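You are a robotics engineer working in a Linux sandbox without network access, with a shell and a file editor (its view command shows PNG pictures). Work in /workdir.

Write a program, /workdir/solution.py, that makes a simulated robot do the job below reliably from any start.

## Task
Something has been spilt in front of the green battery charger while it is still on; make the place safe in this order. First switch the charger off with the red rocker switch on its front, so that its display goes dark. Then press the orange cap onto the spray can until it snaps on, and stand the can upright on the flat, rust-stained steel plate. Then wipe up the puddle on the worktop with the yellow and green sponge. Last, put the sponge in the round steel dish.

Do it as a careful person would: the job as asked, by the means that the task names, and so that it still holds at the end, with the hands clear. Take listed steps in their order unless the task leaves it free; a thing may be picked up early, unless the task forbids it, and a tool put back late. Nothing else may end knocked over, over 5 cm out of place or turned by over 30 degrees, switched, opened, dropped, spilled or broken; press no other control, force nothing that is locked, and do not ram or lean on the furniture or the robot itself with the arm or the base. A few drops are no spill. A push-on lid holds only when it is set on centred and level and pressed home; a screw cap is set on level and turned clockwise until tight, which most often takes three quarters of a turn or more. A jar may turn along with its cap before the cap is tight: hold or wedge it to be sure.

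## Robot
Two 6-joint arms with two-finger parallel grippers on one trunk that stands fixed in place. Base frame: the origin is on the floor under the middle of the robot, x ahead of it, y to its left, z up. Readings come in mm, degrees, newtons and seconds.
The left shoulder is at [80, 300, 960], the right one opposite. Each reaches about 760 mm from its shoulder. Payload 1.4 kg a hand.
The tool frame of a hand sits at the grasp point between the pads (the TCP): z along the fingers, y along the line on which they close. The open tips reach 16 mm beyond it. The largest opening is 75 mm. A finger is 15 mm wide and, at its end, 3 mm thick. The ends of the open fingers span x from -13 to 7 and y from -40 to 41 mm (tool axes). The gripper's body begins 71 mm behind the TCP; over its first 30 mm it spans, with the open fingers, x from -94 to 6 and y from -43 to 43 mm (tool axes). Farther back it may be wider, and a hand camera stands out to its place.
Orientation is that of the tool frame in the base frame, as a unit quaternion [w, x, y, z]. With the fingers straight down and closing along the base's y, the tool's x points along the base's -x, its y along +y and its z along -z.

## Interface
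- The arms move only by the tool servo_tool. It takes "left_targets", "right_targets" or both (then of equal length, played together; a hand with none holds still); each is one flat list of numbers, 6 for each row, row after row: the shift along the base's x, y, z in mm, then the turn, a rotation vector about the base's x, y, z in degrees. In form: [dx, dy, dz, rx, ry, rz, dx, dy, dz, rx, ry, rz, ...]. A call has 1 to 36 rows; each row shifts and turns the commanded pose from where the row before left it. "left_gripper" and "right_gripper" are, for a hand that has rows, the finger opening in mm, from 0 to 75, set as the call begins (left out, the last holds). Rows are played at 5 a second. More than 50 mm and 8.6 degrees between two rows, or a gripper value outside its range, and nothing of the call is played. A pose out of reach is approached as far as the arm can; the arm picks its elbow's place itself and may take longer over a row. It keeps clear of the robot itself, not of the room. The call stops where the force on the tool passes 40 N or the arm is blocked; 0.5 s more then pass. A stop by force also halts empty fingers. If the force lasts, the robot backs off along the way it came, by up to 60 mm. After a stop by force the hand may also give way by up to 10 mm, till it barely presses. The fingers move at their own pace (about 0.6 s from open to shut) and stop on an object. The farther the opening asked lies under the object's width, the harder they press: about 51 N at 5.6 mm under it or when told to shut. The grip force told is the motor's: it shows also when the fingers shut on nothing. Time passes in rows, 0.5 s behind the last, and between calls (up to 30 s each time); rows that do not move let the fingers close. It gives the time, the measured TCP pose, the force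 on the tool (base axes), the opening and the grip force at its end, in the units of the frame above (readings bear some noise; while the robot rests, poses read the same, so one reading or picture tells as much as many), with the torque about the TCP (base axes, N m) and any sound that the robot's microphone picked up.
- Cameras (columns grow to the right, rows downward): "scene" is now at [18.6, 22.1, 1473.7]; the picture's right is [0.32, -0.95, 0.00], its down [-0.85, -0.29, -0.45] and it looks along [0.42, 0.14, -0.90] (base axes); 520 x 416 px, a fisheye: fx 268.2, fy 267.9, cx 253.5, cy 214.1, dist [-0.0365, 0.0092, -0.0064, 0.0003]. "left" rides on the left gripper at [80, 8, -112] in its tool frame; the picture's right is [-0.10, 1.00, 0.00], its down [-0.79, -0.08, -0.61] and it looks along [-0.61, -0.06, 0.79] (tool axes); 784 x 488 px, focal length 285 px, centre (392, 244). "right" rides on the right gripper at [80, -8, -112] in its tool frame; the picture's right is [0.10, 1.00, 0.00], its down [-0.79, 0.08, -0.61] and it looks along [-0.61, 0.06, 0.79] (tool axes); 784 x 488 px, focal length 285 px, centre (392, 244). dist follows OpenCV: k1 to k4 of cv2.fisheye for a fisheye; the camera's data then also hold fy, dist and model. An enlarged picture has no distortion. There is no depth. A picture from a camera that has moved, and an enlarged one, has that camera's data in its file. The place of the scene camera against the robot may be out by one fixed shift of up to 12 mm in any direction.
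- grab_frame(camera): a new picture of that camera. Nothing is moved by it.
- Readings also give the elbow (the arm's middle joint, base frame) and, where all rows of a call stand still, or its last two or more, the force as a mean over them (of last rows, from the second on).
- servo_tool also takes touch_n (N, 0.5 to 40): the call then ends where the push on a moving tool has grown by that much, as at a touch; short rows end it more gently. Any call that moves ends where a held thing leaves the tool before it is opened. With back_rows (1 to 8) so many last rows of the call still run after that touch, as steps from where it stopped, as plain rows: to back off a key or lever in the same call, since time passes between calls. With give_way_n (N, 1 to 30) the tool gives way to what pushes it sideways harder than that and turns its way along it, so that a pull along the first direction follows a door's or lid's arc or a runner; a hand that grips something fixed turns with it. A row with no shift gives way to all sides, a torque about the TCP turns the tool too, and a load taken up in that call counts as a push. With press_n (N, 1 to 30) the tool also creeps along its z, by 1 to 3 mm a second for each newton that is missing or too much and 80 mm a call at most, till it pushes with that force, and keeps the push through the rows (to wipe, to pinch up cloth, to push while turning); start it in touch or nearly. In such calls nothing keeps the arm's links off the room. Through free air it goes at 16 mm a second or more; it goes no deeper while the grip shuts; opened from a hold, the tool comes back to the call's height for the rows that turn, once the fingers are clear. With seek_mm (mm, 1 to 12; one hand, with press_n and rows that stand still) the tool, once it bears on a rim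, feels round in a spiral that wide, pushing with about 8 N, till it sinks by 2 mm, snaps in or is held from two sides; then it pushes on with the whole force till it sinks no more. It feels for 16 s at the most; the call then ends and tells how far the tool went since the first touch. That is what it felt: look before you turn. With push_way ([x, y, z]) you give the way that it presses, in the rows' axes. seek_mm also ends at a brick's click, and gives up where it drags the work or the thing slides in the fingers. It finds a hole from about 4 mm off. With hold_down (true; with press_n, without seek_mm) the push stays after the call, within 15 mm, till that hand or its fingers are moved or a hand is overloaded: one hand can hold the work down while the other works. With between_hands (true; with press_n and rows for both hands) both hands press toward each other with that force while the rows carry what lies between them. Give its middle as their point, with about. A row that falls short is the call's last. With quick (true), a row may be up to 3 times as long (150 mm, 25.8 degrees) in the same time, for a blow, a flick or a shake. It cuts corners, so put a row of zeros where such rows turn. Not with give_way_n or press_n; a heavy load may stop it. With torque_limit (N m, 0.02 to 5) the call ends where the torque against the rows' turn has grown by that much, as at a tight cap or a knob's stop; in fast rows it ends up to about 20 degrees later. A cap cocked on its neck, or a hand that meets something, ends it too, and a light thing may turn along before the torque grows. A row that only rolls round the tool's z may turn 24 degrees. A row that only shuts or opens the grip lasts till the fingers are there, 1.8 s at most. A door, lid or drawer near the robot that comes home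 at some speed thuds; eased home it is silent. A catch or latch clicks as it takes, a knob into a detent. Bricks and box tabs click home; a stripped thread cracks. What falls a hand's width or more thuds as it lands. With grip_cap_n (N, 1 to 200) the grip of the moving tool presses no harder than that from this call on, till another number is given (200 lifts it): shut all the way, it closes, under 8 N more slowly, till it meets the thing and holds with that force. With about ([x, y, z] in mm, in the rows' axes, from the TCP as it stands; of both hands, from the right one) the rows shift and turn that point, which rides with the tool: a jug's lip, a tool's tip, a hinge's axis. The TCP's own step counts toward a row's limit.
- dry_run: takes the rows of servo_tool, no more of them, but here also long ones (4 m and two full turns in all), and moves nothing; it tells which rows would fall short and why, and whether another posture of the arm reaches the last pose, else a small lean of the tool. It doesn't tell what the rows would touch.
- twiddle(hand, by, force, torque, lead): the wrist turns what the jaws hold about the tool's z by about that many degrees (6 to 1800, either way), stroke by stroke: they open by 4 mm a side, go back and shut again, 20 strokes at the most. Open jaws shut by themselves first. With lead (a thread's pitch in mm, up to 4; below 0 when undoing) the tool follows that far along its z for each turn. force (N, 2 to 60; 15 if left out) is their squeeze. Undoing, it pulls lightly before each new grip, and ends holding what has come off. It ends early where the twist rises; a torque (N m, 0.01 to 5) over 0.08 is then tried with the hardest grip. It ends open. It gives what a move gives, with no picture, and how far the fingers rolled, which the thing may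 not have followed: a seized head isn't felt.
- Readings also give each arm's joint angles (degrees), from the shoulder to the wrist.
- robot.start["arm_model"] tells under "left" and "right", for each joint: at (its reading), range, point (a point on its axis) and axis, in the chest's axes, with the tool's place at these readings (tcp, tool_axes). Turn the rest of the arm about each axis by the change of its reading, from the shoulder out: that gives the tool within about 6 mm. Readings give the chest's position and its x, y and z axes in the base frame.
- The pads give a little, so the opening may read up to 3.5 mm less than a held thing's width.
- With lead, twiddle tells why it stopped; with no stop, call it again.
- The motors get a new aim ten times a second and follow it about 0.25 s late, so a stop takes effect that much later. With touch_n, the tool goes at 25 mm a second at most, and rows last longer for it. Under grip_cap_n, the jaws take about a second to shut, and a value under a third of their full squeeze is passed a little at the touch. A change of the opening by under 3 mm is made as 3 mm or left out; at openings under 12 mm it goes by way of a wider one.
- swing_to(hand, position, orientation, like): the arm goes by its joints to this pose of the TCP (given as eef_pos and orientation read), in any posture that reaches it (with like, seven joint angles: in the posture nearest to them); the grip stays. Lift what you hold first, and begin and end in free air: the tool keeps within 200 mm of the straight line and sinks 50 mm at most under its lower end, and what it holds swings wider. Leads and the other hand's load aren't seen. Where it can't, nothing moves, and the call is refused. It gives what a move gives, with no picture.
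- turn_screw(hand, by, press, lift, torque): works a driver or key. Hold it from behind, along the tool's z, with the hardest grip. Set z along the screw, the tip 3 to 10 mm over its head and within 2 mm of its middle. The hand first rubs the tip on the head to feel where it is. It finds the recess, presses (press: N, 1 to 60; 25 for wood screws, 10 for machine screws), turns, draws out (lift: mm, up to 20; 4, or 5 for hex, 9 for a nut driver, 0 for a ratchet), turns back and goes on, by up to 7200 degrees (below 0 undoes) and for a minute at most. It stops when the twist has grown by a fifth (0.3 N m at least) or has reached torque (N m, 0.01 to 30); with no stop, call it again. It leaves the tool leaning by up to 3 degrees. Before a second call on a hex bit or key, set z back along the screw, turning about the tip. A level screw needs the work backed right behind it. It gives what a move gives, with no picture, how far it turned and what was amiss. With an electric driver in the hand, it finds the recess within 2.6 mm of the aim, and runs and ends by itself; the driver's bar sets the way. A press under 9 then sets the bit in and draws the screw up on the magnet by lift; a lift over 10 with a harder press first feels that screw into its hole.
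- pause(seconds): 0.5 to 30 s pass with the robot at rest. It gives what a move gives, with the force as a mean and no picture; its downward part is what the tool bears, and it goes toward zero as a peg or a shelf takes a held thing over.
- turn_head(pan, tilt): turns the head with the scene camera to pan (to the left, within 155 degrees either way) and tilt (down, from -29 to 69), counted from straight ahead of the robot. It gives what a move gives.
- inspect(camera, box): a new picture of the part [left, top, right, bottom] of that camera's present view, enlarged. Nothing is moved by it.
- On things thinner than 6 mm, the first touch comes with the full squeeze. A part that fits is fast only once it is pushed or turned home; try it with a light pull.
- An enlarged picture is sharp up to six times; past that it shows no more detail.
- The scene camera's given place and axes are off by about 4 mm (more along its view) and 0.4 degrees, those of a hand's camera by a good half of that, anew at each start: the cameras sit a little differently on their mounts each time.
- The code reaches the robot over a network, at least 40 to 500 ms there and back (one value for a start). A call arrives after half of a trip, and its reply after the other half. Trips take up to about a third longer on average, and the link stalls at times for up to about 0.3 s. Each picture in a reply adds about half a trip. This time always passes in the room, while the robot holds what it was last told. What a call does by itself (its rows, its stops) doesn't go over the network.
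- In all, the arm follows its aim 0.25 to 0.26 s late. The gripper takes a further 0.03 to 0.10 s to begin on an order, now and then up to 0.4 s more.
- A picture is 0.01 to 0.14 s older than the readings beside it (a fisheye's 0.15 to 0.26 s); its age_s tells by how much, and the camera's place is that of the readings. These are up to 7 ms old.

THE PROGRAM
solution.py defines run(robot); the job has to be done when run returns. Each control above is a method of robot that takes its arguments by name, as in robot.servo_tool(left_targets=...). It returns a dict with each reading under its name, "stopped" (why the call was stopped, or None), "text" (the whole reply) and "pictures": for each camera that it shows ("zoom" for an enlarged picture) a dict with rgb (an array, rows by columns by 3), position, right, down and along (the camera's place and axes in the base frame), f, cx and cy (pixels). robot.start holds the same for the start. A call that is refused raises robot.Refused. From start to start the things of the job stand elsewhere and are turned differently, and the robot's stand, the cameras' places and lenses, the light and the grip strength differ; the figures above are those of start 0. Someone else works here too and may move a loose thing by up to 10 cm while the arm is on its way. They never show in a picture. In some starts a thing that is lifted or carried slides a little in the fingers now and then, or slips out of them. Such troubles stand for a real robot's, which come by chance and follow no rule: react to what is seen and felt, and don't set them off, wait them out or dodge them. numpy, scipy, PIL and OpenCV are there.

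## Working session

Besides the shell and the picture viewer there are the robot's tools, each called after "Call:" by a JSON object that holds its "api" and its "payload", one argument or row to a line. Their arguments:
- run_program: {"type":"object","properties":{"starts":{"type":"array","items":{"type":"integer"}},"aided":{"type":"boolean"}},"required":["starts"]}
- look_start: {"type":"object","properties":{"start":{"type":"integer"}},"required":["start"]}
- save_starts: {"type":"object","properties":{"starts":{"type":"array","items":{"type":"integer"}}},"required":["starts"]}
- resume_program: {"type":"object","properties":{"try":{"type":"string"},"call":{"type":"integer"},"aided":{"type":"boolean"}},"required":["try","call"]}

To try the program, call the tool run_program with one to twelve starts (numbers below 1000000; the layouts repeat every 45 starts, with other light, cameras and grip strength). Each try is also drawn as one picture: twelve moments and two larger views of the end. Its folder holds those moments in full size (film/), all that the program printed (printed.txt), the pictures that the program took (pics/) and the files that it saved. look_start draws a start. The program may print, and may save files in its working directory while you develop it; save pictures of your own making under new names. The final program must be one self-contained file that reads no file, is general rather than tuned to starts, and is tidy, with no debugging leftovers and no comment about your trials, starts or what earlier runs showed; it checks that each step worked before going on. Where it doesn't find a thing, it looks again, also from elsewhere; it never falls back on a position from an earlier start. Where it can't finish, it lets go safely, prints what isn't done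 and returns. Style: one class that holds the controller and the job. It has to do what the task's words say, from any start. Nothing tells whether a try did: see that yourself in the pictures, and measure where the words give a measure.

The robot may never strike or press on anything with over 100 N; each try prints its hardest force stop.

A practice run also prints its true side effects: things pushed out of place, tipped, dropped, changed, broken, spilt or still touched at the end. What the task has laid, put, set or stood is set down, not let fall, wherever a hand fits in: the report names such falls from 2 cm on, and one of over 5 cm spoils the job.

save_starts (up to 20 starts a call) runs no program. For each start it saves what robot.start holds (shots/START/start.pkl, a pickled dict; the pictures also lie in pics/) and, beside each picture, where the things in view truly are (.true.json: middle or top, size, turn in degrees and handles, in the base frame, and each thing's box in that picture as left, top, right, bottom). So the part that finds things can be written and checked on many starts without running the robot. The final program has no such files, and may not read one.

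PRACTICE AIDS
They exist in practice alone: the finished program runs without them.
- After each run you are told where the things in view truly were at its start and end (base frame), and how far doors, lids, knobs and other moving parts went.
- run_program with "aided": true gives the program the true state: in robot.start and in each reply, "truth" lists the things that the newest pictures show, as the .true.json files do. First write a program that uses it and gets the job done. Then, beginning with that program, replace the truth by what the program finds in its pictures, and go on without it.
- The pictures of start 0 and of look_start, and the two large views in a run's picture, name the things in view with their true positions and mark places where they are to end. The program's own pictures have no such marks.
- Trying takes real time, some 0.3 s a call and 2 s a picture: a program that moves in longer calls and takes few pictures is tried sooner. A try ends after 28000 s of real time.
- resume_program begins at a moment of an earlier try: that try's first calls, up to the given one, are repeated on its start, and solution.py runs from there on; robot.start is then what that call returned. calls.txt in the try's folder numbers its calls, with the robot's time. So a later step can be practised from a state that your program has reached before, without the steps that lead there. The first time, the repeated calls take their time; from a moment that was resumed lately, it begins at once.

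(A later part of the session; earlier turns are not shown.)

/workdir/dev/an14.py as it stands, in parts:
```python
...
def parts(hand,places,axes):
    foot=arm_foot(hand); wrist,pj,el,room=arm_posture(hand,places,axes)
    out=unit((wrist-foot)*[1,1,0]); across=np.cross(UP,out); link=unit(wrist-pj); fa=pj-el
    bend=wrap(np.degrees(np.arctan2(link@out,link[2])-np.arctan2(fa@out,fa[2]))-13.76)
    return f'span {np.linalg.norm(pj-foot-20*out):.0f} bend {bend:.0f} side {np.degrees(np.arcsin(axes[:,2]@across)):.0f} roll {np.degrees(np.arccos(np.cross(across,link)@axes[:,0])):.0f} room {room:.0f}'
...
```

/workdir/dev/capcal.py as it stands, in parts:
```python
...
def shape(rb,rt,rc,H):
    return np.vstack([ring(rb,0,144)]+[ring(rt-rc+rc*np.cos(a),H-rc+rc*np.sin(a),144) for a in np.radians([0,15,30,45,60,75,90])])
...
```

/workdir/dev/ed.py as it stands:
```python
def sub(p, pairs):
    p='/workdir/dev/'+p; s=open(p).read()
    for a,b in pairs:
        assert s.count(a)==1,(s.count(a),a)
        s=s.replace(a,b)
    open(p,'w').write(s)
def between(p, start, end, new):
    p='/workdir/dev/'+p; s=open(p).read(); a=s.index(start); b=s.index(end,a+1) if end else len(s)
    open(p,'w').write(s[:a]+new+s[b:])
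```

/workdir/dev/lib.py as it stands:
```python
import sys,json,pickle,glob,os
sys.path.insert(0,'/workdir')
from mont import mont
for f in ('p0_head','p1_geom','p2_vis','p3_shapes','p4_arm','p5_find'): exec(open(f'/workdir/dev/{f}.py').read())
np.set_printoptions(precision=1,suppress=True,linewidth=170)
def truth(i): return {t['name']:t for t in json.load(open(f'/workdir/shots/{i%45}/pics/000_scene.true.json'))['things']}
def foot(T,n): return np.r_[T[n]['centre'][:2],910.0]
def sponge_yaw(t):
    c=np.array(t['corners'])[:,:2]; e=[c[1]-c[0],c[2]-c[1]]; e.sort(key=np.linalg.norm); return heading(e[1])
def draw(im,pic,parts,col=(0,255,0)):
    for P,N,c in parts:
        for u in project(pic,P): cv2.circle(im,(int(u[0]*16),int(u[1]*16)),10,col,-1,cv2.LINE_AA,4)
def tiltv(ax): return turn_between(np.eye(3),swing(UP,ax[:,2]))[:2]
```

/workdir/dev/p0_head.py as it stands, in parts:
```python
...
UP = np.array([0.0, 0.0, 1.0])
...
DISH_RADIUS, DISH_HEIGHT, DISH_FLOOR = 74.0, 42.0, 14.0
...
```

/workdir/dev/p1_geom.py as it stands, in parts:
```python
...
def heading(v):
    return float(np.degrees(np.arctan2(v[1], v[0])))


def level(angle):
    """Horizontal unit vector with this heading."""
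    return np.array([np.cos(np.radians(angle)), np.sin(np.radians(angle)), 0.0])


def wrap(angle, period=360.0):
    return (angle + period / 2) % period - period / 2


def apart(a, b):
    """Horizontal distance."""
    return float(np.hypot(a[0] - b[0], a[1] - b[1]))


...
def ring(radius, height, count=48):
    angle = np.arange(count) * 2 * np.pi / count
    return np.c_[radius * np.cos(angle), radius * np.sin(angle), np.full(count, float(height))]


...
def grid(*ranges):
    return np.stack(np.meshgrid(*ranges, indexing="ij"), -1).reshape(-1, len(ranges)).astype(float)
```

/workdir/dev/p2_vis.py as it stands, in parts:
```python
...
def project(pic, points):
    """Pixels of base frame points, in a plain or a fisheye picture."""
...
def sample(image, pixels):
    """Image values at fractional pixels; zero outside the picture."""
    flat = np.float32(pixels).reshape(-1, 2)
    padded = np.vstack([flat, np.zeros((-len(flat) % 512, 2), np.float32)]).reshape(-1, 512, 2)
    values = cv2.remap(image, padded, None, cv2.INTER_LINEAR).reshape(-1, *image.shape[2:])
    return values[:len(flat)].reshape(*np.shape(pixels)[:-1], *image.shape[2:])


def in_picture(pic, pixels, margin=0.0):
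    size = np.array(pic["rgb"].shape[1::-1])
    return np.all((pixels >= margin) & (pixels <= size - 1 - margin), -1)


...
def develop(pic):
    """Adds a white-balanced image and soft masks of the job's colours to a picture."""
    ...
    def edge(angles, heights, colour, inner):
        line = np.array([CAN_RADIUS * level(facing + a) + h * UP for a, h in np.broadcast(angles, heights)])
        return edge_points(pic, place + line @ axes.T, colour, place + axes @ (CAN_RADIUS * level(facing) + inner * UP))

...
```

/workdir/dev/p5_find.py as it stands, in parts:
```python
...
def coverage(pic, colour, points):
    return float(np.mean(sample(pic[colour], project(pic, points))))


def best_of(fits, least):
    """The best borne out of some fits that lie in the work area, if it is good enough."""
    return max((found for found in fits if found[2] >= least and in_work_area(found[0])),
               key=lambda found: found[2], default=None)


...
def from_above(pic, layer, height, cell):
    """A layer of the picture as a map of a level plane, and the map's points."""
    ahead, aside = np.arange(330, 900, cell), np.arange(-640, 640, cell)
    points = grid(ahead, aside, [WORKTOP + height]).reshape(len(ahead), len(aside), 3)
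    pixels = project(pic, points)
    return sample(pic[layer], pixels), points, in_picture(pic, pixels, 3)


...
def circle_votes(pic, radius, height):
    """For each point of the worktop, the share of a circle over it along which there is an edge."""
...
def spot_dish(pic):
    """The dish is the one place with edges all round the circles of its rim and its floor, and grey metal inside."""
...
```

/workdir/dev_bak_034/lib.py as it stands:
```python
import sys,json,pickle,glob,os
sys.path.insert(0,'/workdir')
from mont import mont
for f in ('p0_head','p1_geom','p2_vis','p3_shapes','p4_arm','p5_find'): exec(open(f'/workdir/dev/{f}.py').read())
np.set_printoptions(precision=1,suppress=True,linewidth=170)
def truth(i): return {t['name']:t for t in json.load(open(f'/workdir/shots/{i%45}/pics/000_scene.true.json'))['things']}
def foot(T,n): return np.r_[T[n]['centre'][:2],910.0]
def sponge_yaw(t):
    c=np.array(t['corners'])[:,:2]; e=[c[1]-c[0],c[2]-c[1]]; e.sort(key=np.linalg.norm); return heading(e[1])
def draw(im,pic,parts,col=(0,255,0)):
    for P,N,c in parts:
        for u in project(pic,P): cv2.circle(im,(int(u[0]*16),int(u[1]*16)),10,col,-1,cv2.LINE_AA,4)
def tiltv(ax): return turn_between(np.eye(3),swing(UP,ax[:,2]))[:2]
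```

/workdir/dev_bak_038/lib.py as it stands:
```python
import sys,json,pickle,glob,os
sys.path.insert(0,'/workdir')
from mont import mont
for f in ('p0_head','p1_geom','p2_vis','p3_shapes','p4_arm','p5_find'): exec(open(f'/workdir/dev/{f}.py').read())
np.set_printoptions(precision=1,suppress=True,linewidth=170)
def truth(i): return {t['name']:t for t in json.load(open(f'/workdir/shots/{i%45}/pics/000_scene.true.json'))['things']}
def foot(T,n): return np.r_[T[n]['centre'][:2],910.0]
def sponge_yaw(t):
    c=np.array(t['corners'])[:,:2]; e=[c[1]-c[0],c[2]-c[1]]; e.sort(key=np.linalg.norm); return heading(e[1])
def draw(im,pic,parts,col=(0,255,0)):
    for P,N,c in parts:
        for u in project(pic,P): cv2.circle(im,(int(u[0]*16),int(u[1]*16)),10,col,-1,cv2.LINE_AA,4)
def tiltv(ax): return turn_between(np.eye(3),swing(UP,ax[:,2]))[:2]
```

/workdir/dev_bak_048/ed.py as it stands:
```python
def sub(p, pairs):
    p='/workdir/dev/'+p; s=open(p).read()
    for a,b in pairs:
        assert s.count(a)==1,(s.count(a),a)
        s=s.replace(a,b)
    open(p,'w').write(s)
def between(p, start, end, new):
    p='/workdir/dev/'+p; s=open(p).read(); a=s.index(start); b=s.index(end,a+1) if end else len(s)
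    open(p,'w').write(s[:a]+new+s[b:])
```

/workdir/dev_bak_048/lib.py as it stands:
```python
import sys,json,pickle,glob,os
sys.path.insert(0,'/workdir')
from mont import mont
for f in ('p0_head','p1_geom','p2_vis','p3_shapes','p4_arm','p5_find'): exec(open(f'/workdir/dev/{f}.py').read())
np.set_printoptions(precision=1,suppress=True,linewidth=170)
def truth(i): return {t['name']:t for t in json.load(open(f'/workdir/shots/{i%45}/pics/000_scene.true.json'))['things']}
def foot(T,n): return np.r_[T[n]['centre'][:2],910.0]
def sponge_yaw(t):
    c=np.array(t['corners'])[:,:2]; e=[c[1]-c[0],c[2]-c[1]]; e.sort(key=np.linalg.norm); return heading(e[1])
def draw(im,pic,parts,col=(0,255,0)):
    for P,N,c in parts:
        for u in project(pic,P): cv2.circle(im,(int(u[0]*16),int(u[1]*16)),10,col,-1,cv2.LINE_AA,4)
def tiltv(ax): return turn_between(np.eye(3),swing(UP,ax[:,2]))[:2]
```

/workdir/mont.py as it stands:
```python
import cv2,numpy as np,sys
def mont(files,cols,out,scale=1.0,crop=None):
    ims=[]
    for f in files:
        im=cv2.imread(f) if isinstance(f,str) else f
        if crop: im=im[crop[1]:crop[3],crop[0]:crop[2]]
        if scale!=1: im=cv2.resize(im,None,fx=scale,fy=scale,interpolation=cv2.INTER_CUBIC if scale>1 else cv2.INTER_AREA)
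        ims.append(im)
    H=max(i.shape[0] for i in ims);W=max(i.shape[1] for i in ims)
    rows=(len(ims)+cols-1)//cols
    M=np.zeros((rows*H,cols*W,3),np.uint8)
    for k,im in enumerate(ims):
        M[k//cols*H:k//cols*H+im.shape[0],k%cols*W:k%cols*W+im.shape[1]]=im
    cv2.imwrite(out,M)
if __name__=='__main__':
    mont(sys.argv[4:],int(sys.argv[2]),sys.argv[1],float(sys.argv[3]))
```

View /workdir/runs/050_start152/film.png

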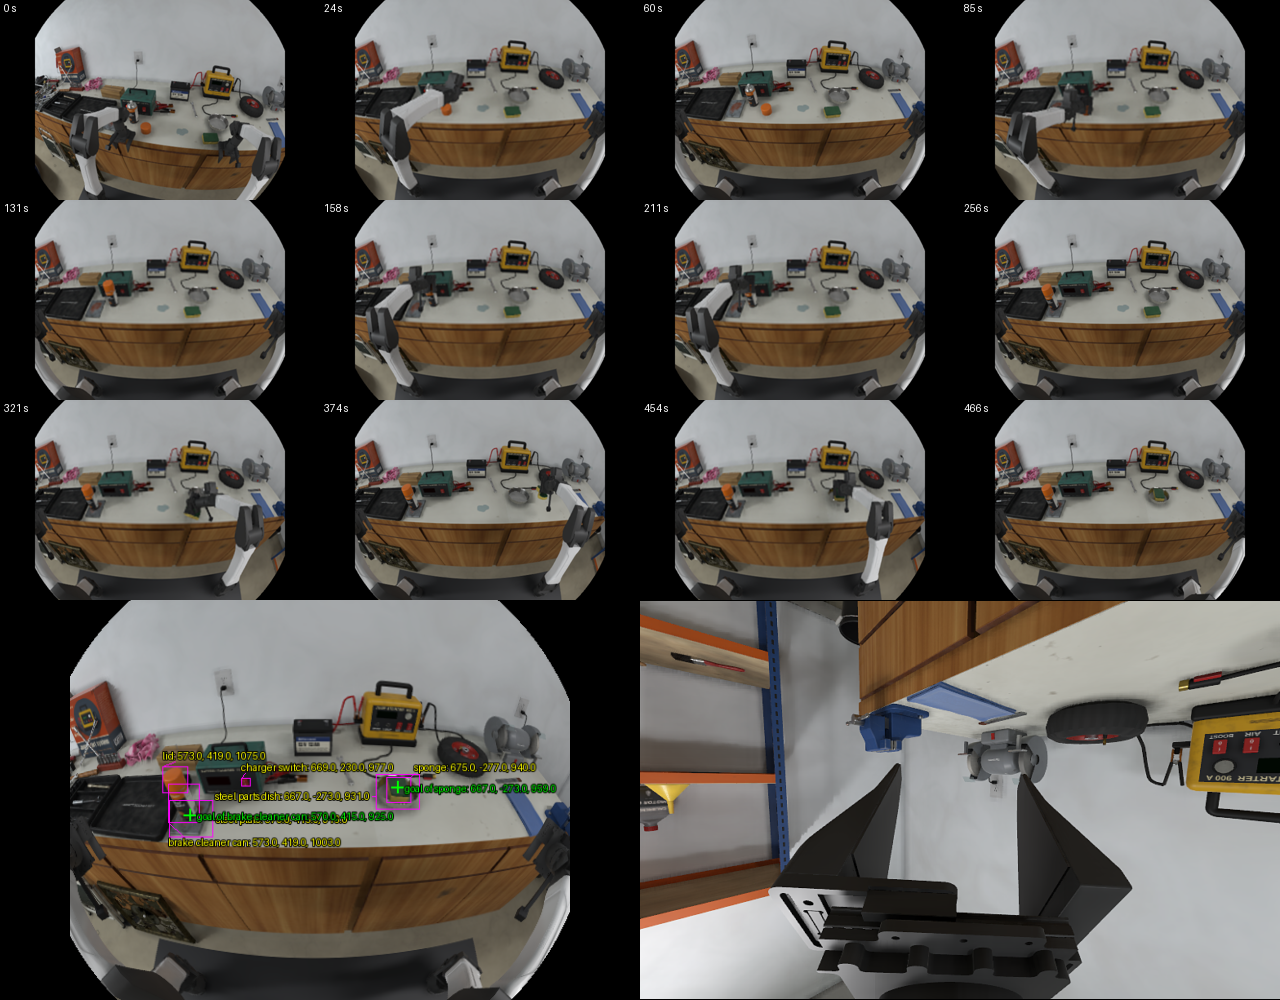

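```bash
cd /workdir; cat > /tmp/d1.py <<'E'
exec(open('dev/lib.py').read())
ims=[]
for f in ['sc49','sc50','sc51','sc63','sc64','sc65']:
    pic=develop(pickle.load(open(f'runs/050_start159/{f}.pkl','rb'))); s=spot_dish(pic); print(f,s and (s[0],round(s[2],2)))
    if s:
        im=pic['rgb'][...,::-1].copy(); S=3; im=cv2.resize(im,None,fx=S,fy=S,interpolation=cv2.INTER_CUBIC)
        for P in (ring(DISH_RADIUS,DISH_HEIGHT),ring(DISH_RADIUS-8.5,DISH_FLOOR-4)):
            for v in (project(pic,s[0]+P)+0.5)*S-0.5: cv2.circle(im,(int(v[0]*16),int(v[1]*16)),20,(0,255,0),-1,cv2.LINE_AA,4)
        u=np.int32(project(pic,s[0]+20*UP)*S); im=cv2.copyMakeBorder(im,400,400,400,400,0); ims.append(im[u[1]+170:u[1]+630,u[0]+150:u[0]+650])
cv2.imwrite('v/m1.png',np.hstack(ims))
E
python3 /tmp/d1.py
```

```text
sc49 None
sc50 None
sc51 (array([ 660., -280.,  910.]), 0.58)
sc63 None
sc64 None
sc65 (array([ 643.5, -271. ,  910. ]), 0.52)
```

View /workdir/v/m1.png

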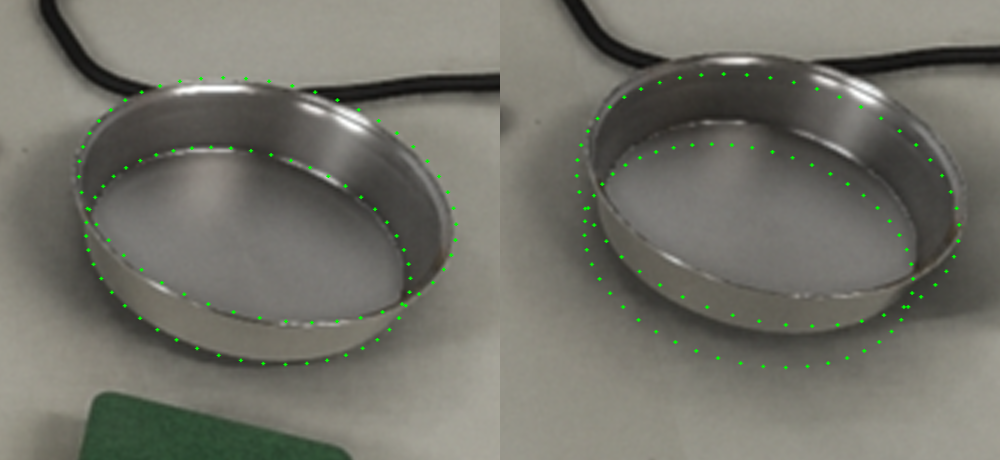

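```bash
cd /workdir; cat > dev/dishset.py <<'E'
exec(open('dev/lib.py').read())
# scene pictures with the dish's place as the run's own frame has it
S=[]
for run in sorted(glob.glob('runs/0[345][0-9]_start*')):
    if int(run[5:8]) not in (33,34,36,37,38,44,45,50): continue
    st=int(run.split('start')[1]); T=truth(st); L=open(run+'/log.txt').read().split('\n')
    V=[]; step=None
    for l in L:
        if l.startswith('STEP'): step=l.split()[1]
        if l.startswith('SURVEY'):
            th={m[0].strip():np.array([float(m[1]),float(m[2]),910]) for m in re.findall(r'([a-z ]+) \[\s*(-?[\d.]+)\s+(-?[\d.]+)\s*\]',l)}
            V.append((int(l.split()[1][2:]),step,th))
    D=np.array([v[2]['dish'] for v in V if 'dish' in v[2]]); med=np.median(D,0)
    off=V[0][2]['sponge']-foot(T,'sponge') if 'sponge' in V[0][2] else np.zeros(3)
    ref=foot(T,'steel parts dish')+off
    far=[(v[0],v[1],(v[2]['dish']-ref)[:2].round().tolist()) for v in V if 'dish' in v[2] and apart(v[2]['dish'],ref)>7]
    if far: print(run,far[:1],len(far),'of',len(V),far[-1])
    if any(apart(d,ref)>35 for d in D): continue
    seen=set()
    for k,(n,step,th) in enumerate(V):
        tag='end' if k==len(V)-1 else 'held' if step in('wipe','stow_sponge') and 'sponge' not in th else 'free'
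        if tag not in seen: seen.add(tag); S.append((run,n,tag,ref))
pickle.dump(S,open('dev/dishset.pkl','wb')); print(len(S))
E
python3 dev/dishset.py
```

```text
runs/033_start35 [(68, 'stow_sponge', [-15.0, 9.0])] 2 of 10 (72, 'stow_sponge', [-15.0, 9.0])
runs/033_start36 [(56, 'stow_sponge', [-16.0, 7.0])] 2 of 8 (60, 'stow_sponge', [-17.0, 7.0])
runs/033_start38 [(10, 'cap_can', [4.0, -6.0])] 1 of 8 (10, 'cap_can', [4.0, -6.0])
runs/034_start110 [(64, 'stow_sponge', [12.0, 81.0])] 2 of 8 (68, 'stow_sponge', [1.0, 79.0])
runs/036_start115 [(3, 'switch_off', [5.0, -23.0])] 9 of 9 (70, 'stow_sponge', [3.0, -22.0])
runs/036_start123 [(81, 'stow_sponge', [-10.0, 6.0])] 1 of 10 (81, 'stow_sponge', [-10.0, 6.0])
runs/038_start136 [(64, 'wipe', [7.0, 0.0])] 3 of 11 (75, 'stow_sponge', [7.0, 0.0])
runs/050_start159 [(65, 'wipe', [-17.0, 8.0])] 4 of 11 (80, 'stow_sponge', [-19.0, 8.0])
runs/050_start160 [(3, 'switch_off', [5.0, -15.0])] 11 of 11 (80, 'stow_sponge', [5.0, -15.0])
runs/050_start161 [(3, 'switch_off', [5.0, -7.0])] 10 of 11 (75, 'stow_sponge', [5.0, -6.0])
271
```

```bash
cd /workdir; cat > dev/dishprep.py <<'E'
exec(open('dev/lib.py').read())
from multiprocessing import Pool
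cv2.setNumThreads(1)
S=pickle.load(open('dev/dishset.pkl','rb'))
def load(run,n): return develop(pickle.load(open(f'{run}/sc{n:02d}.pkl','rb')))
def one(s):
    run,n,tag,ref=s; pic=load(run,n); d=spot_dish(pic)
    keep={k:pic[k] for k in ('position','right','down','along','f','cx','cy')}
    return dict(run=run,n=n,tag=tag,ref=ref,old=d and d[0],score=d and d[2],pic=dict(keep,rgb=np.zeros((*pic['rgb'].shape[:2],0)),**{k:np.float16(pic[k]) for k in('value','sponge')}))
with Pool(2) as p: D=p.map(one,S)
free={d['run']:d['old'] for d in D if d['tag']=='free'}
for d in D:
    f=free[d['run']]
    if f is not None: d['ref']=f
    if d['old'] is None or apart(d['old'],d['ref'])>5: print(d['run'],d['n'],d['tag'],d['old'] is not None and d['old']-d['ref'])
pickle.dump(D,open('/tmp/dishD.pkl','wb')); print(D[0]['pic']['value'].shape, D[0]['pic']['f'])
E
python3 dev/dishprep.py
cat > /tmp/d2.py <<'E'
exec(open('dev/lib.py').read())
D=pickle.load(open('/tmp/dishD.pkl','rb'))
rad=np.arange(55,85,0.5); ang=np.arange(0,360,5)
import collections
for h in (42,10):
  acc=[]
  for d in [d for d in D if d['tag']=='free'][:60]:
    pic=d['pic']; v=np.log(np.float32(pic['value'])+0.05); a0=heading(d['ref']-pic['position'])
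    P=d['ref']+h*UP+rad[None,:,None]*np.array([level(a0+a) for a in ang])[:,None]
    s=sample(v,project(pic,P)); acc.append(np.minimum(np.abs(np.gradient(s,axis=1))/0.5/0.08,1))
  m=np.mean(acc,0); cv2.imwrite(f'/tmp/h{h}.png',cv2.resize(np.uint8(255*m),None,fx=10,fy=8,interpolation=cv2.INTER_NEAREST))
cv2.imwrite('v/m1.png',np.hstack([cv2.imread('/tmp/h42.png'),cv2.imread('/tmp/h10.png')]))
E
python3 /tmp/d2.py
```

```text
runs/033_start31 59 end [-3.  6.  0.]
runs/033_start35 68 held [-12.   6.   0.]
runs/033_start35 72 end [-12.   6.   0.]
runs/033_start36 56 held [-13.5   7.5   0. ]
runs/033_start36 60 end [-15.    7.5   0. ]
runs/033_start38 58 end [-4.5  6.   0. ]
runs/033_start44 58 end [-6.  6.  0.]
runs/033_start47 59 end [-6.   4.5  0. ]
runs/036_start119 82 end [-4.5  6.   0. ]
runs/036_start123 81 end [-12.    7.5   0. ]
runs/038_start127 73 end [ 4.5 -4.5  0. ]
runs/038_start136 79 end [-4.5  7.5  0. ]
runs/050_start159 65 held [-16.5   9.    0. ]
runs/050_start159 80 end [-18.   9.   0.]
runs/050_start161 79 end [-7.5  7.5  0. ]
(520, 520) 682.3
```

View /workdir/v/m1.png

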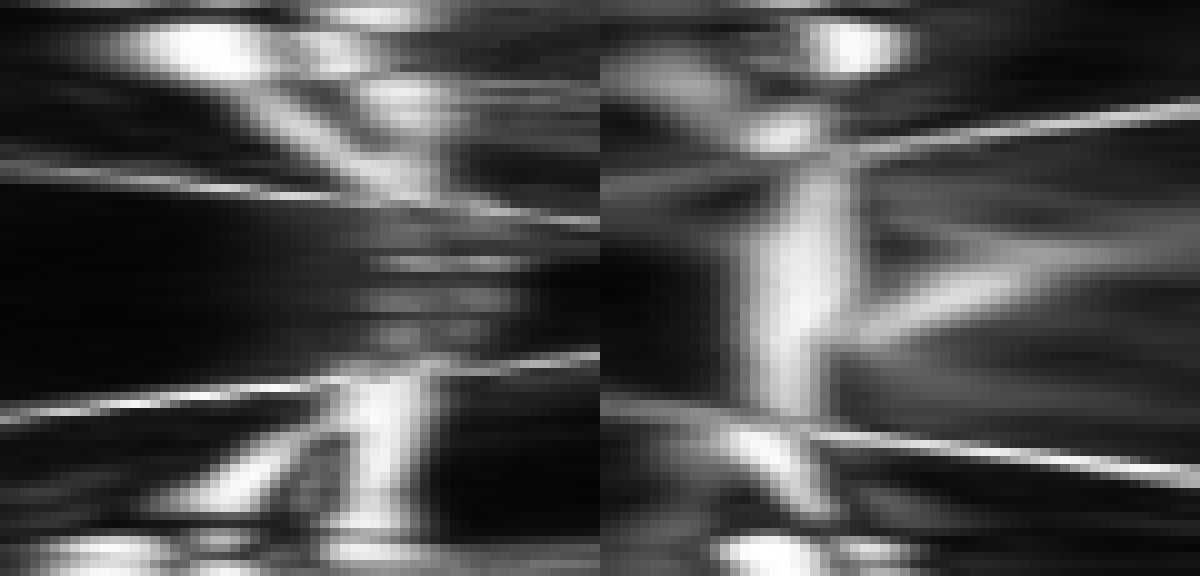

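```bash
cd /workdir; cat > /tmp/d3.py <<'E'
exec(open('dev/lib.py').read())
from multiprocessing import Pool
cv2.setNumThreads(1)
D=pickle.load(open('/tmp/dishD.pkl','rb'))
for d in D:
    for k in('value','sponge'): d['pic'][k]=np.float32(d['pic'][k])
def votes(pic,ref,circles,sig,thr,half=100):
    n=half+56; off=np.arange(-n,n+1)*1.5 if 0 else np.arange(-86,87)*1.5
    v=np.log(pic['value']+0.05)
    if sig: v=v-cv2.GaussianBlur(v,(0,0),sig)
    tot=0; parts=[]
    for r,h,w in circles:
        P=(ref+grid(off,off,[h])).reshape(len(off),len(off),3); U=project(pic,P)
        val=sample(v,U); seen=np.uint8(in_picture(pic,U,3)&(sample(pic['sponge'],U)<0.5))
        slope=[cv2.Sobel(val,cv2.CV_32F,*way)/8 for way in((0,1),(1,0))]; st=np.hypot(*slope)+1e-6
        wt=np.minimum(st/thr,1)*cv2.erode(seen,np.ones((5,5)))/st**2
        x,y=np.mgrid[-55:56,-55:56]*1.5
        rim=np.exp(-0.5*((np.hypot(x,y)-r)/1.5)**2)/np.maximum(x*x+y*y,1); rim/=np.sum(rim*(x*x+y*y))
        pairs=(slope[0]**2-slope[1]**2,x*x-y*y),(2*slope[0]*slope[1],2*x*y)
        parts.append(sum(cv2.filter2D(np.float32(wt*a),-1,np.float32(rim*b),borderType=cv2.BORDER_CONSTANT) for a,b in pairs))
        tot=tot+w*parts[-1]
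    return tot,np.hypot(*np.meshgrid(off,off)),off
def ev(cfg):
    M=[];S=[];E=[];tags=[]
    for d in D:
        t,dist,off=votes(d['pic'],d['ref'],*cfg)
        a=t[dist<6].max(); M.append(a-t[dist>9].max()); S.append(a); b=np.unravel_index(np.argmax(t),t.shape); E.append(off[list(b)]); tags.append(d['tag'])
    M,S,E,tags=map(np.array,(M,S,E,tags)); out=str(cfg)
    for g in('free','held','end'):
        k=tags==g; out+=f'\n   {g} margin {np.percentile(M[k],[0,5,50]).round(2).tolist()} score {np.percentile(S[k],[0,5,50]).round(2).tolist()} err mean {E[k].mean(0)} max {np.linalg.norm(E[k],axis=1).max():.0f}'
    return out
if __name__=='__main__':
    with Pool(2) as p: print('\n'.join(p.map(ev,eval(sys.argv[1]))))
E
python3 /tmp/d3.py "[([(74,42,.55),(65.5,10,.45)],s,t) for s,t in((0,.04),(0,.07),(1.5,.01),(1.5,.02),(2.5,.02),(2.5,.035),(4,.03),(4,.05))]"
```

```text
([(74, 42, 0.55), (65.5, 10, 0.45)], 0, 0.04)
   free margin [0.01, 0.04, 0.08] score [0.45, 0.58, 0.63] err mean [0.5 0.3] max 2
   held margin [-0.01, 0.01, 0.05] score [0.55, 0.56, 0.62] err mean [0.6 1. ] max 11
   end margin [-0.05, 0.0, 0.06] score [0.43, 0.48, 0.53] err mean [-0.7  0.9] max 11
([(74, 42, 0.55), (65.5, 10, 0.45)], 0, 0.07)
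   free margin [0.04, 0.07, 0.11] score [0.4, 0.5, 0.56] err mean [0.4 0.4] max 2
   held margin [0.02, 0.05, 0.09] score [0.47, 0.48, 0.56] err mean [0.7 0.9] max 4
   end margin [-0.01, 0.05, 0.09] score [0.41, 0.44, 0.49] err mean [-0.2  0.7] max 9
([(74, 42, 0.55), (65.5, 10, 0.45)], 1.5, 0.01)
   free margin [-0.01, 0.04, 0.1] score [0.46, 0.62, 0.65] err mean [-1.5  0.1] max 8
   held margin [-0.01, 0.03, 0.09] score [0.53, 0.56, 0.62] err mean [0.1 1.8] max 8
   end margin [-0.02, 0.02, 0.09] score [0.51, 0.52, 0.57] err mean [-3.7  3.1] max 9
([(74, 42, 0.55), (65.5, 10, 0.45)], 1.5, 0.02)
   free margin [0.03, 0.09, 0.13] score [0.42, 0.58, 0.62] err mean [-1.2  0.6] max 8
   held margin [0.02, 0.08, 0.12] score [0.5, 0.53, 0.57] err mean [0.1 1.6] max 8
   end margin [-0.01, 0.05, 0.11] score [0.48, 0.5, 0.53] err mean [-3.4  2.8] max 8
([(74, 42, 0.55), (65.5, 10, 0.45)], 2.5, 0.02)
   free margin [0.0, 0.06, 0.1] score [0.44, 0.6, 0.63] err mean [-1.1  0.4] max 8
   held margin [-0.04, 0.03, 0.07] score [0.51, 0.56, 0.6] err mean [-0.4  1.6] max 10
   end margin [-0.04, 0.0, 0.06] score [0.48, 0.5, 0.55] err mean [-3.7  3. ] max 10
([(74, 42, 0.55), (65.5, 10, 0.45)], 2.5, 0.035)
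   free margin [0.03, 0.09, 0.13] score [0.4, 0.55, 0.59] err mean [-0.7  0.7] max 5
   held margin [-0.0, 0.06, 0.1] score [0.45, 0.51, 0.56] err mean [0.1 1.3] max 8
   end margin [-0.02, 0.03, 0.09] score [0.45, 0.47, 0.51] err mean [-2.3  2.1] max 10
([(74, 42, 0.55), (65.5, 10, 0.45)], 4, 0.03)
   free margin [0.01, 0.06, 0.09] score [0.42, 0.57, 0.62] err mean [-0.1  0.6] max 3
   held margin [-0.02, 0.02, 0.05] score [0.48, 0.54, 0.59] err mean [0.2 1. ] max 10
   end margin [-0.05, -0.0, 0.06] score [0.45, 0.48, 0.53] err mean [-1.9  2. ] max 10
([(74, 42, 0.55), (65.5, 10, 0.45)], 4, 0.05)
   free margin [0.04, 0.09, 0.13] score [0.39, 0.5, 0.56] err mean [-0.1  0.6] max 3
   held margin [0.01, 0.06, 0.09] score [0.42, 0.48, 0.54] err mean [0.3 0.9] max 3
   end margin [-0.01, 0.04, 0.1] score [0.43, 0.45, 0.49] err mean [-0.7  1.1] max 10
```

```bash
cd /workdir; python3 - <<'E'
s=open('/tmp/d3.py').read()
s=s.replace('for r,h,w in circles:','for r,h,w,lo,hi in circles:')
s=s.replace("/np.maximum(x*x+y*y,1); rim/=","/np.maximum(x*x+y*y,1); a=np.abs(wrap(np.degrees(np.arctan2(y,x))-heading(pic['along']))); rim=rim*(a>=lo)*(a<=hi); rim/=")
open('/tmp/d3.py','w').write(s)
E
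python3 /tmp/d3.py "[([(74,42,.5,0,hi),(65.5,10,.5,0,180)],s,t) for hi in (100,125) for s,t in((0,.07),(0,.11),(2.5,.05))]+[([(74,42,.4,0,115),(66,10,.25,0,70),(65,10,.35,105,180)],s,t) for s,t in((0,.07),(0,.11),(2.5,.05),(2.5,.08))]"
```

```text
([(74, 42, 0.5, 0, 100), (65.5, 10, 0.5, 0, 180)], 0, 0.07)
   free margin [0.02, 0.04, 0.09] score [0.48, 0.53, 0.58] err mean [0.2 0.5] max 3
   held margin [-0.03, 0.01, 0.05] score [0.5, 0.53, 0.6] err mean [0.2 0.9] max 12
   end margin [0.04, 0.04, 0.1] score [0.43, 0.46, 0.53] err mean [0.4 0.6] max 7
([(74, 42, 0.5, 0, 100), (65.5, 10, 0.5, 0, 180)], 0, 0.11)
   free margin [0.04, 0.07, 0.11] score [0.41, 0.43, 0.5] err mean [0.2 0.6] max 3
   held margin [0.02, 0.05, 0.09] score [0.42, 0.43, 0.51] err mean [0.4 0.7] max 3
   end margin [0.04, 0.06, 0.11] score [0.37, 0.4, 0.47] err mean [0.4 0.6] max 7
([(74, 42, 0.5, 0, 100), (65.5, 10, 0.5, 0, 180)], 2.5, 0.05)
   free margin [0.06, 0.07, 0.12] score [0.44, 0.52, 0.56] err mean [-0.8  0.7] max 5
   held margin [0.03, 0.08, 0.11] score [0.46, 0.49, 0.56] err mean [-0.   1.1] max 3
   end margin [0.07, 0.09, 0.13] score [0.43, 0.45, 0.5] err mean [-0.4  1.1] max 7
([(74, 42, 0.5, 0, 125), (65.5, 10, 0.5, 0, 180)], 0, 0.07)
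   free margin [0.03, 0.04, 0.09] score [0.45, 0.53, 0.59] err mean [0.2 0.5] max 3
   held margin [-0.02, 0.02, 0.06] score [0.49, 0.51, 0.58] err mean [0.3 1. ] max 12
   end margin [0.02, 0.04, 0.08] score [0.43, 0.46, 0.52] err mean [0.4 0.7] max 7
([(74, 42, 0.5, 0, 125), (65.5, 10, 0.5, 0, 180)], 0, 0.11)
   free margin [0.06, 0.07, 0.11] score [0.38, 0.43, 0.5] err mean [0.3 0.5] max 2
   held margin [0.02, 0.04, 0.1] score [0.4, 0.41, 0.5] err mean [0.5 0.9] max 3
   end margin [0.04, 0.05, 0.1] score [0.37, 0.39, 0.45] err mean [0.4 0.6] max 7
([(74, 42, 0.5, 0, 125), (65.5, 10, 0.5, 0, 180)], 2.5, 0.05)
   free margin [0.05, 0.08, 0.12] score [0.41, 0.5, 0.55] err mean [-0.6  0.9] max 5
   held margin [0.04, 0.08, 0.11] score [0.43, 0.47, 0.53] err mean [0.2 1.3] max 3
   end margin [0.07, 0.08, 0.13] score [0.44, 0.44, 0.5] err mean [-0.4  1.2] max 7
([(74, 42, 0.4, 0, 115), (66, 10, 0.25, 0, 70), (65, 10, 0.35, 105, 180)], 0, 0.07)
   free margin [0.03, 0.05, 0.09] score [0.49, 0.53, 0.59] err mean [0.4 0.6] max 3
   held margin [-0.02, 0.02, 0.05] score [0.5, 0.52, 0.6] err mean [0.3 1. ] max 12
   end margin [0.01, 0.05, 0.1] score [0.44, 0.48, 0.54] err mean [0.7 0.7] max 7
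([(74, 42, 0.4, 0, 115), (66, 10, 0.25, 0, 70), (65, 10, 0.35, 105, 180)], 0, 0.11)
   free margin [0.07, 0.09, 0.13] score [0.4, 0.45, 0.52] err mean [0.5 0.7] max 4
   held margin [0.03, 0.07, 0.12] score [0.4, 0.44, 0.52] err mean [0.5 0.9] max 5
   end margin [0.04, 0.08, 0.12] score [0.39, 0.4, 0.48] err mean [0.7 0.7] max 7
([(74, 42, 0.4, 0, 115), (66, 10, 0.25, 0, 70), (65, 10, 0.35, 105, 180)], 2.5, 0.05)
   free margin [0.05, 0.1, 0.13] score [0.46, 0.51, 0.58] err mean [0. 1.] max 5
   held margin [0.04, 0.1, 0.13] score [0.47, 0.5, 0.56] err mean [0.4 1.5] max 5
   end margin [0.07, 0.1, 0.14] score [0.42, 0.45, 0.51] err mean [0.1 1.2] max 7
([(74, 42, 0.4, 0, 115), (66, 10, 0.25, 0, 70), (65, 10, 0.35, 105, 180)], 2.5, 0.08)
   free margin [0.07, 0.11, 0.14] score [0.38, 0.42, 0.49] err mean [0.2 1.1] max 4
   held margin [0.07, 0.12, 0.15] score [0.36, 0.41, 0.47] err mean [0.5 1.3] max 5
   end margin [0.08, 0.1, 0.14] score [0.33, 0.37, 0.43] err mean [0.2 1.1] max 5
```

```bash
cd /workdir; python3 - <<'E'
exec(open('dev/ed.py').read())
between('p5_find.py','def circle_votes','def spot_edge','''def circle_votes(pic, radius, height, span):
    """For each point of the worktop, the share of a circle over it along which there is a sharp edge.

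    Of the circle, so many degrees to either side of its far end count.
    """
    brightness = np.log(pic["value"] + 0.05)
    pic = dict(pic, detail=brightness - cv2.GaussianBlur(brightness, (0, 0), 2.5))
    detail, points, seen = from_above(pic, "detail", height, 1.5)
    seen = np.uint8(seen & (from_above(pic, "sponge", height, 1.5)[0] < 0.5))
    slope = [cv2.Sobel(detail, cv2.CV_32F, *way) / 8 for way in ((0, 1), (1, 0))]
    strength = np.hypot(*slope) + 1e-6
    weight = np.minimum(strength / 0.06, 1) * cv2.erode(seen, np.ones((5, 5))) / strength ** 2
    x, y = np.mgrid[-55:56, -55:56] * 1.5
    arc = np.exp(-0.5 * ((np.hypot(x, y) - radius) / 1.5) ** 2) / np.maximum(x * x + y * y, 1)
    arc *= np.abs(wrap(np.degrees(np.arctan2(y, x)) - heading(pic["along"]))) <= span
    arc /= np.sum(arc * (x * x + y * y))
    pairs = (slope[0] ** 2 - slope[1] ** 2, x * x - y * y), (2 * slope[0] * slope[1], 2 * x * y)
    return sum(cv2.filter2D(np.float32(weight * a), -1, np.float32(arc * b), borderType=cv2.BORDER_CONSTANT)
               for a, b in pairs), points - height * UP


def spot_dish(pic):
    """The dish is the one place with edges along the circles of its rim and its floor, and grey metal inside."""
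    rim, points = circle_votes(pic, DISH_RADIUS, DISH_HEIGHT, 110)
    votes = (rim + circle_votes(pic, DISH_RADIUS - 8.5, DISH_FLOOR - 4, 180)[0]) / 2
    best = np.unravel_index(np.argmax(votes), votes.shape)
    inside = points[best] + ring(30, DISH_HEIGHT)
    if coverage(pic, "saturation", inside) > 0.3 and coverage(pic, "sponge", inside) < 0.2:
        return None
    return best_of([(points[best], np.eye(3), float(votes[best]))], DISH_LEAST)


''')
E
cat > /tmp/d4.py <<'E'
exec(open('dev/lib.py').read())
from multiprocessing import Pool
cv2.setNumThreads(1)
DISH_LEAST=0.0
D=pickle.load(open('/tmp/dishD.pkl','rb')); ref={d['run']:d['ref'] for d in D}
def surveys(run):
    L=open(run+'/log.txt').read(); return {int(n) for n in re.findall(r'SURVEY sc(\d+)',L)}
F=[]
for run in ref:
    sv=surveys(run)
    if int(run[5:8]) in (36,44,45,50): F+=[(run,f,int(f.split('/sc')[1][:-4]) in sv) for f in sorted(glob.glob(run+'/sc*.pkl'))]
    else: F+=[(run,f'{run}/sc{n:02d}.pkl',True) for n in sv]
def one(a):
    run,f,sv=a; pic=develop(pickle.load(open(f,'rb'))); s=spot_dish(pic)
    return f,sv,s and apart(s[0],ref[run]),s and s[2],s and s[0]
with Pool(2) as p: R=p.map(one,F,8)
pickle.dump(R,open('/tmp/d4.pkl','wb'))
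ok=[r for r in R if r[1] and r[2] is not None and r[2]<7]; print(len(R),'survey ok',len(ok),'of',sum(r[1] for r in R),np.percentile([r[3] for r in ok],[0,1,5,50]).round(2).tolist())
print('survey bad',[(r[0],r[2] and round(r[2]),r[3] and round(r[3],2)) for r in R if r[1] and (r[2] is None or r[2]>=7)])
bad=sorted([r for r in R if r[2] is not None and r[2]>=7],key=lambda r:-r[3])
for r in bad[:25]: print(r[0],r[1],round(r[2]),round(r[3],2),r[4])
E
time python3 /tmp/d4.py
```

```text
2786 survey ok 941 of 941 [0.38, 0.41, 0.44, 0.52]
survey bad []
runs/050_start155/sc17.pkl False 464 0.37 [631.5 179.  910. ]
runs/050_start152/sc67.pkl False 257 0.37 [ 789. -517.  910.]
runs/045_start147/sc58.pkl False 254 0.36 [ 769.5 -500.5  910. ]
runs/050_start152/sc69.pkl False 264 0.36 [ 796.5 -521.5  910. ]
runs/050_start155/sc15.pkl False 411 0.36 [606.  123.5 910. ]
runs/036_start122/sc17.pkl False 551 0.36 [660. 137. 910.]
runs/045_start147/sc60.pkl False 260 0.35 [ 774. -505.  910.]
runs/044_start57/sc57.pkl False 260 0.35 [ 763.5 -523.   910. ]
runs/045_start140/sc17.pkl False 531 0.35 [666. 158. 910.]
runs/044_start2044/sc17.pkl False 590 0.34 [579.  156.5 910. ]
runs/044_start127/sc07.pkl False 843 0.34 [708. 485. 910.]
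runs/044_start57/sc59.pkl False 260 0.34 [ 763.5 -523.   910. ]
runs/050_start157/sc07.pkl False 537 0.34 [682.5 158.  910. ]
runs/045_start148/sc07.pkl False 814 0.34 [703.5 485.  910. ]
runs/036_start122/sc13.pkl False 461 0.34 [615.  47. 910.]
runs/036_start122/sc07.pkl False 609 0.34 [646.5 195.5 910. ]
runs/036_start121/sc07.pkl False 567 0.34 [726. 200. 910.]
runs/045_start142/sc61.pkl False 164 0.34 [ 678. -343.  910.]
runs/050_start151/sc07.pkl False 554 0.34 [655.5 195.5 910. ]
runs/050_start158/sc60.pkl False 218 0.34 [ 774. -466.  910.]
runs/044_start2073/sc07.pkl False 555 0.34 [615. 248. 910.]
runs/044_start2098/sc07.pkl False 549 0.34 [652.5 228.5 910. ]
runs/036_start117/sc64.pkl False 63 0.33 [ 727.5 -367.   910. ]
runs/045_start142/sc59.pkl False 166 0.33 [ 678. -340.  910.]
runs/045_start146/sc17.pkl False 659 0.33 [610.5 222.5 910. ]
real	3m35.397s
user	6m40.681s
sys	0m22.204s
```

```bash
cd /workdir; python3 - <<'E'
import pickle
R=pickle.load(open('/tmp/d4.pkl','rb'))
ok=sorted([r for r in R if r[1]],key=lambda r:r[3])
for r in ok[:16]: print(r[0],round(r[2]),round(r[3],3))
E
sed -i 's/DISH_LEAST/0.38/' dev/p5_find.py; grep -n SURVEY runs/044_start57/log.txt | cut -c1-60 | tail -3
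```

```text
runs/034_start111/sc43.pkl 5 0.378
runs/045_start139/sc56.pkl 0 0.402
runs/038_start134/sc79.pkl 2 0.403
runs/045_start139/sc28.pkl 0 0.404
runs/045_start139/sc52.pkl 0 0.404
runs/038_start134/sc64.pkl 2 0.404
runs/045_start139/sc03.pkl 0 0.404
runs/045_start139/sc31.pkl 0 0.405
runs/045_start139/sc12.pkl 0 0.406
runs/045_start139/sc49.pkl 0 0.406
runs/034_start106/sc58.pkl 2 0.406
runs/038_start134/sc75.pkl 3 0.407
runs/038_start134/sc70.pkl 2 0.409
runs/033_start35/sc72.pkl 0 0.415
runs/050_start159/sc80.pkl 3 0.417
runs/038_start129/sc79.pkl 3 0.418
127:SURVEY sc70 460.0 charger [747.7 277.5] -1; capped can [
131:SURVEY sc75 460.0 charger [745. 275.8] 1; capped can [57
140:SURVEY sc79 460.0 charger [747.6 277.5] -1; capped can [
```

```bash
cd /workdir; cat > /tmp/d5.py <<'E'
exec(open('dev/lib.py').read())
from multiprocessing import Pool
cv2.setNumThreads(1)
D=pickle.load(open('/tmp/dishD.pkl','rb')); ref={d['run']:d['ref'] for d in D}
R=pickle.load(open('/tmp/d4.pkl','rb'))
good=sorted([r for r in R if r[2] is not None and r[2]<7 and r[1]],key=lambda r:r[3]); bad=sorted([r for r in R if r[2] is not None and r[2]>=7],key=lambda r:-r[3])
F=[(r[0],0) for r in good[:60]+good[60::10]+bad[:150]+bad[150::10]]+[(r[0],1.0) for r in good[:40]]
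def one(a):
    f,bl=a; pic=pickle.load(open(f,'rb'))
    if bl: pic['rgb']=cv2.GaussianBlur(pic['rgb'],(0,0),bl)
    pic=develop(pic)
    rim,points=circle_votes(pic,DISH_RADIUS,DISH_HEIGHT,110); v=(rim+circle_votes(pic,DISH_RADIUS-8.5,DISH_FLOOR-4,180)[0])/2
    b=np.unravel_index(np.argmax(v),v.shape); rest=v[np.linalg.norm(points-points[b],axis=2)>40].max()
    return f,bl,apart(points[b],ref[os.path.dirname(f)]),float(v[b]),float(rest)
with Pool(2) as p: Q=p.map(one,F,8)
for name,sel in (('true',lambda q:q[2]<7 and not q[1]),('blurred',lambda q:q[1]),('false',lambda q:q[2]>=7 and not q[1])):
    A=np.array([q[2:] for q in Q if sel(q)]); print(name,len(A),'err',A[:,0].max().round(),'peak',np.percentile(A[:,1],[0,5,50,95,100]).round(2).tolist(),'rest',np.percentile(A[:,2],[0,5,50,95,100]).round(2).tolist(),'ratio',np.percentile(A[:,1]/A[:,2],[0,5,50,95,100]).round(2).tolist())
print([(q[0],round(q[2]),round(q[3],2),round(q[4],2)) for q in Q if q[2]>=7 and q[3]>1.25*q[4]])
E
python3 /tmp/d5.py
```

```text
true 149 err 5.0 peak [0.38, 0.41, 0.49, 0.57, 0.59] rest [0.14, 0.15, 0.21, 0.25, 0.29] ratio [1.38, 1.76, 2.38, 3.5, 3.86]
blurred 40 err 5.0 peak [0.22, 0.31, 0.33, 0.36, 0.36] rest [0.16, 0.17, 0.22, 0.28, 0.28] ratio [1.07, 1.18, 1.51, 2.09, 2.11]
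false 281 err 997.0 peak [0.06, 0.17, 0.3, 0.34, 0.37] rest [0.05, 0.16, 0.24, 0.29, 0.32] ratio [1.0, 1.02, 1.21, 1.46, 1.71]
[('runs/050_start155/sc17.pkl', 464, 0.37, 0.3), ('runs/050_start152/sc67.pkl', 257, 0.37, 0.24), ('runs/045_start147/sc58.pkl', 254, 0.36, 0.29), ('runs/050_start152/sc69.pkl', 264, 0.36, 0.22), ('runs/050_start155/sc15.pkl', 411, 0.36, 0.25), ('runs/045_start147/sc60.pkl', 260, 0.35, 0.28), ('runs/044_start2044/sc17.pkl', 590, 0.34, 0.24), ('runs/044_start127/sc07.pkl', 843, 0.34, 0.27), ('runs/050_start157/sc07.pkl', 537, 0.34, 0.24), ('runs/036_start122/sc13.pkl', 461, 0.34, 0.25), ('runs/036_start122/sc07.pkl', 609, 0.34, 0.24), ('runs/036_start121/sc07.pkl', 567, 0.34, 0.26), ('runs/050_start151/sc07.pkl', 554, 0.34, 0.27), ('runs/044_start2073/sc07.pkl', 555, 0.34, 0.26), ('runs/044_start2098/sc07.pkl', 549, 0.34, 0.24), ('runs/036_start117/sc64.pkl', 63, 0.33, 0.22), ('runs/044_start2047/sc67.pkl', 217, 0.33, 0.24), ('runs/044_start2047/sc07.pkl', 536, 0.33, 0.25), ('runs/050_start158/sc07.pkl', 508, 0.33, 0.25), ('runs/050_start159/sc07.pkl', 484, 0.33, 0.25), ('runs/044_start2024/sc15.pkl', 573, 0.33, 0.24), ('runs/050_start151/sc17.pkl', 559, 0.33, 0.23), ('runs/050_start157/sc60.pkl', 228, 0.33, 0.24), ('runs/045_start139/sc07.pkl', 514, 0.33, 0.25), ('runs/044_start57/sc07.pkl', 513, 0.33, 0.24), ('runs/045_start140/sc07.pkl', 555, 0.33, 0.22), ('runs/044_start2024/sc05.pkl', 449, 0.33, 0.25), ('runs/036_start125/sc74.pkl', 142, 0.33, 0.22), ('runs/050_start157/sc58.pkl', 225, 0.33, 0.24), ('runs/044_start2047/sc69.pkl', 221, 0.33, 0.24), ('runs/036_start122/sc15.pkl', 495, 0.33, 0.25), ('runs/050_start156/sc13.pkl', 698, 0.32, 0.23), ('runs/036_start117/sc66.pkl', 65, 0.32, 0.21), ('runs/045_start140/sc13.pkl', 451, 0.32, 0.22), ('runs/045_start138/sc07.pkl',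 560, 0.32, 0.26), ('runs/036_start117/sc54.pkl', 89, 0.32, 0.22), ('runs/036_start117/sc56.pkl', 91, 0.32, 0.21), ('runs/044_start2024/sc17.pkl', 570, 0.32, 0.23), ('runs/036_start125/sc07.pkl', 576, 0.32, 0.24), ('runs/036_start117/sc07.pkl', 605, 0.32, 0.25), ('runs/036_start125/sc64.pkl', 143, 0.32, 0.24), ('runs/044_start58/sc07.pkl', 567, 0.32, 0.25), ('runs/044_start2098/sc59.pkl', 133, 0.32, 0.22), ('runs/044_start2047/sc60.pkl', 219, 0.32, 0.22), ('runs/036_start125/sc76.pkl', 144, 0.32, 0.21), ('runs/036_start119/sc07.pkl', 465, 0.32, 0.25), ('runs/050_start159/sc17.pkl', 490, 0.32, 0.25), ('runs/036_start122/sc56.pkl', 22, 0.32, 0.22), ('runs/045_start138/sc05.pkl', 573, 0.32, 0.25), ('runs/044_start2098/sc57.pkl', 129, 0.32, 0.22), ('runs/044_start55/sc60.pkl', 178, 0.32, 0.23), ('runs/044_start55/sc58.pkl', 179, 0.32, 0.23), ('runs/050_start160/sc17.pkl', 638, 0.32, 0.25), ('runs/036_start122/sc54.pkl', 17, 0.32, 0.21), ('runs/045_start147/sc07.pkl', 515, 0.31, 0.25), ('runs/044_start2047/sc58.pkl', 219, 0.31, 0.23), ('runs/045_start142/sc70.pkl', 156, 0.31, 0.23), ('runs/036_start125/sc56.pkl', 140, 0.31, 0.23), ('runs/045_start145/sc69.pkl', 172, 0.31, 0.25), ('runs/050_start153/sc67.pkl', 167, 0.31, 0.24), ('runs/044_start2098/sc15.pkl', 719, 0.31, 0.25), ('runs/050_start150/sc43.pkl', 887, 0.31, 0.2), ('runs/045_start139/sc73.pkl', 38, 0.31, 0.25), ('runs/045_start141/sc68.pkl', 198, 0.31, 0.25), ('runs/044_start2044/sc15.pkl', 572, 0.31, 0.24), ('runs/050_start154/sc17.pkl', 588, 0.31, 0.23), ('runs/050_start153/sc60.pkl', 196, 0.31, 0.22), ('runs/045_start142/sc68.pkl', 158, 0.31, 0.22), ('runs/050_start157/sc67.pkl', 169, 0.31, 0.24), ('runs/044_start58/sc11.pkl', 703, 0.31, 0.24), ('runs/045_start139/sc75.pkl', 23, 0.31, 0.24), ('runs/050_start159/sc15.pkl',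 458, 0.31, 0.24), ('runs/036_start125/sc54.pkl', 128, 0.31, 0.21), ('runs/036_start125/sc66.pkl', 144, 0.31, 0.22), ('runs/050_start153/sc58.pkl', 197, 0.31, 0.22), ('runs/045_start149/sc13.pkl', 444, 0.31, 0.23), ('runs/045_start141/sc61.pkl', 212, 0.31, 0.2), ('runs/044_start2016/sc56.pkl', 193, 0.3, 0.24), ('runs/045_start141/sc70.pkl', 206, 0.3, 0.24), ('runs/045_start140/sc15.pkl', 468, 0.3, 0.22), ('runs/050_start159/sc11.pkl', 653, 0.3, 0.23), ('runs/045_start141/sc59.pkl', 218, 0.3, 0.18), ('runs/050_start159/sc02.pkl', 651, 0.3, 0.23), ('runs/045_start142/sc85.pkl', 950, 0.3, 0.23), ('runs/036_start125/sc05.pkl', 569, 0.3, 0.22), ('runs/045_start142/sc80.pkl', 950, 0.3, 0.23), ('runs/045_start142/sc74.pkl', 950, 0.3, 0.22), ('runs/045_start142/sc89.pkl', 950, 0.3, 0.23), ('runs/044_start2046/sc74.pkl', 923, 0.29, 0.21), ('runs/044_start58/sc63.pkl', 925, 0.29, 0.22), ('runs/045_start138/sc100.pkl', 886, 0.29, 0.23), ('runs/045_start142/sc51.pkl', 952, 0.29, 0.23), ('runs/045_start149/sc15.pkl', 470, 0.29, 0.23), ('runs/050_start154/sc13.pkl', 551, 0.29, 0.22), ('runs/050_start155/sc46.pkl', 865, 0.29, 0.23), ('runs/044_start2073/sc52.pkl', 879, 0.28, 0.23), ('runs/036_start121/sc67.pkl', 938, 0.28, 0.22), ('runs/050_start158/sc54.pkl', 878, 0.28, 0.22), ('runs/050_start161/sc57.pkl', 81, 0.28, 0.22), ('runs/044_start2024/sc63.pkl', 871, 0.28, 0.21), ('runs/036_start115/sc45.pkl', 878, 0.28, 0.22), ('runs/036_start123/sc80.pkl', 889, 0.27, 0.22), ('runs/050_start161/sc43.pkl', 885, 0.27, 0.2), ('runs/050_start157/sc88.pkl', 972, 0.27, 0.21), ('runs/045_start145/sc63.pkl', 968, 0.27, 0.21), ('runs/036_start115/sc32.pkl', 760, 0.26, 0.2), ('runs/036_start119/sc34.pkl', 838, 0.25, 0.2), ('runs/036_start117/sc04.pkl', 722, 0.13, 0.1), ('runs/036_start125/sc84.pkl',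 393, 0.11, 0.07), ('runs/036_start120/sc65.pkl', 318, 0.09, 0.07), ('runs/045_start138/sc97.pkl', 337, 0.09, 0.06)]
```

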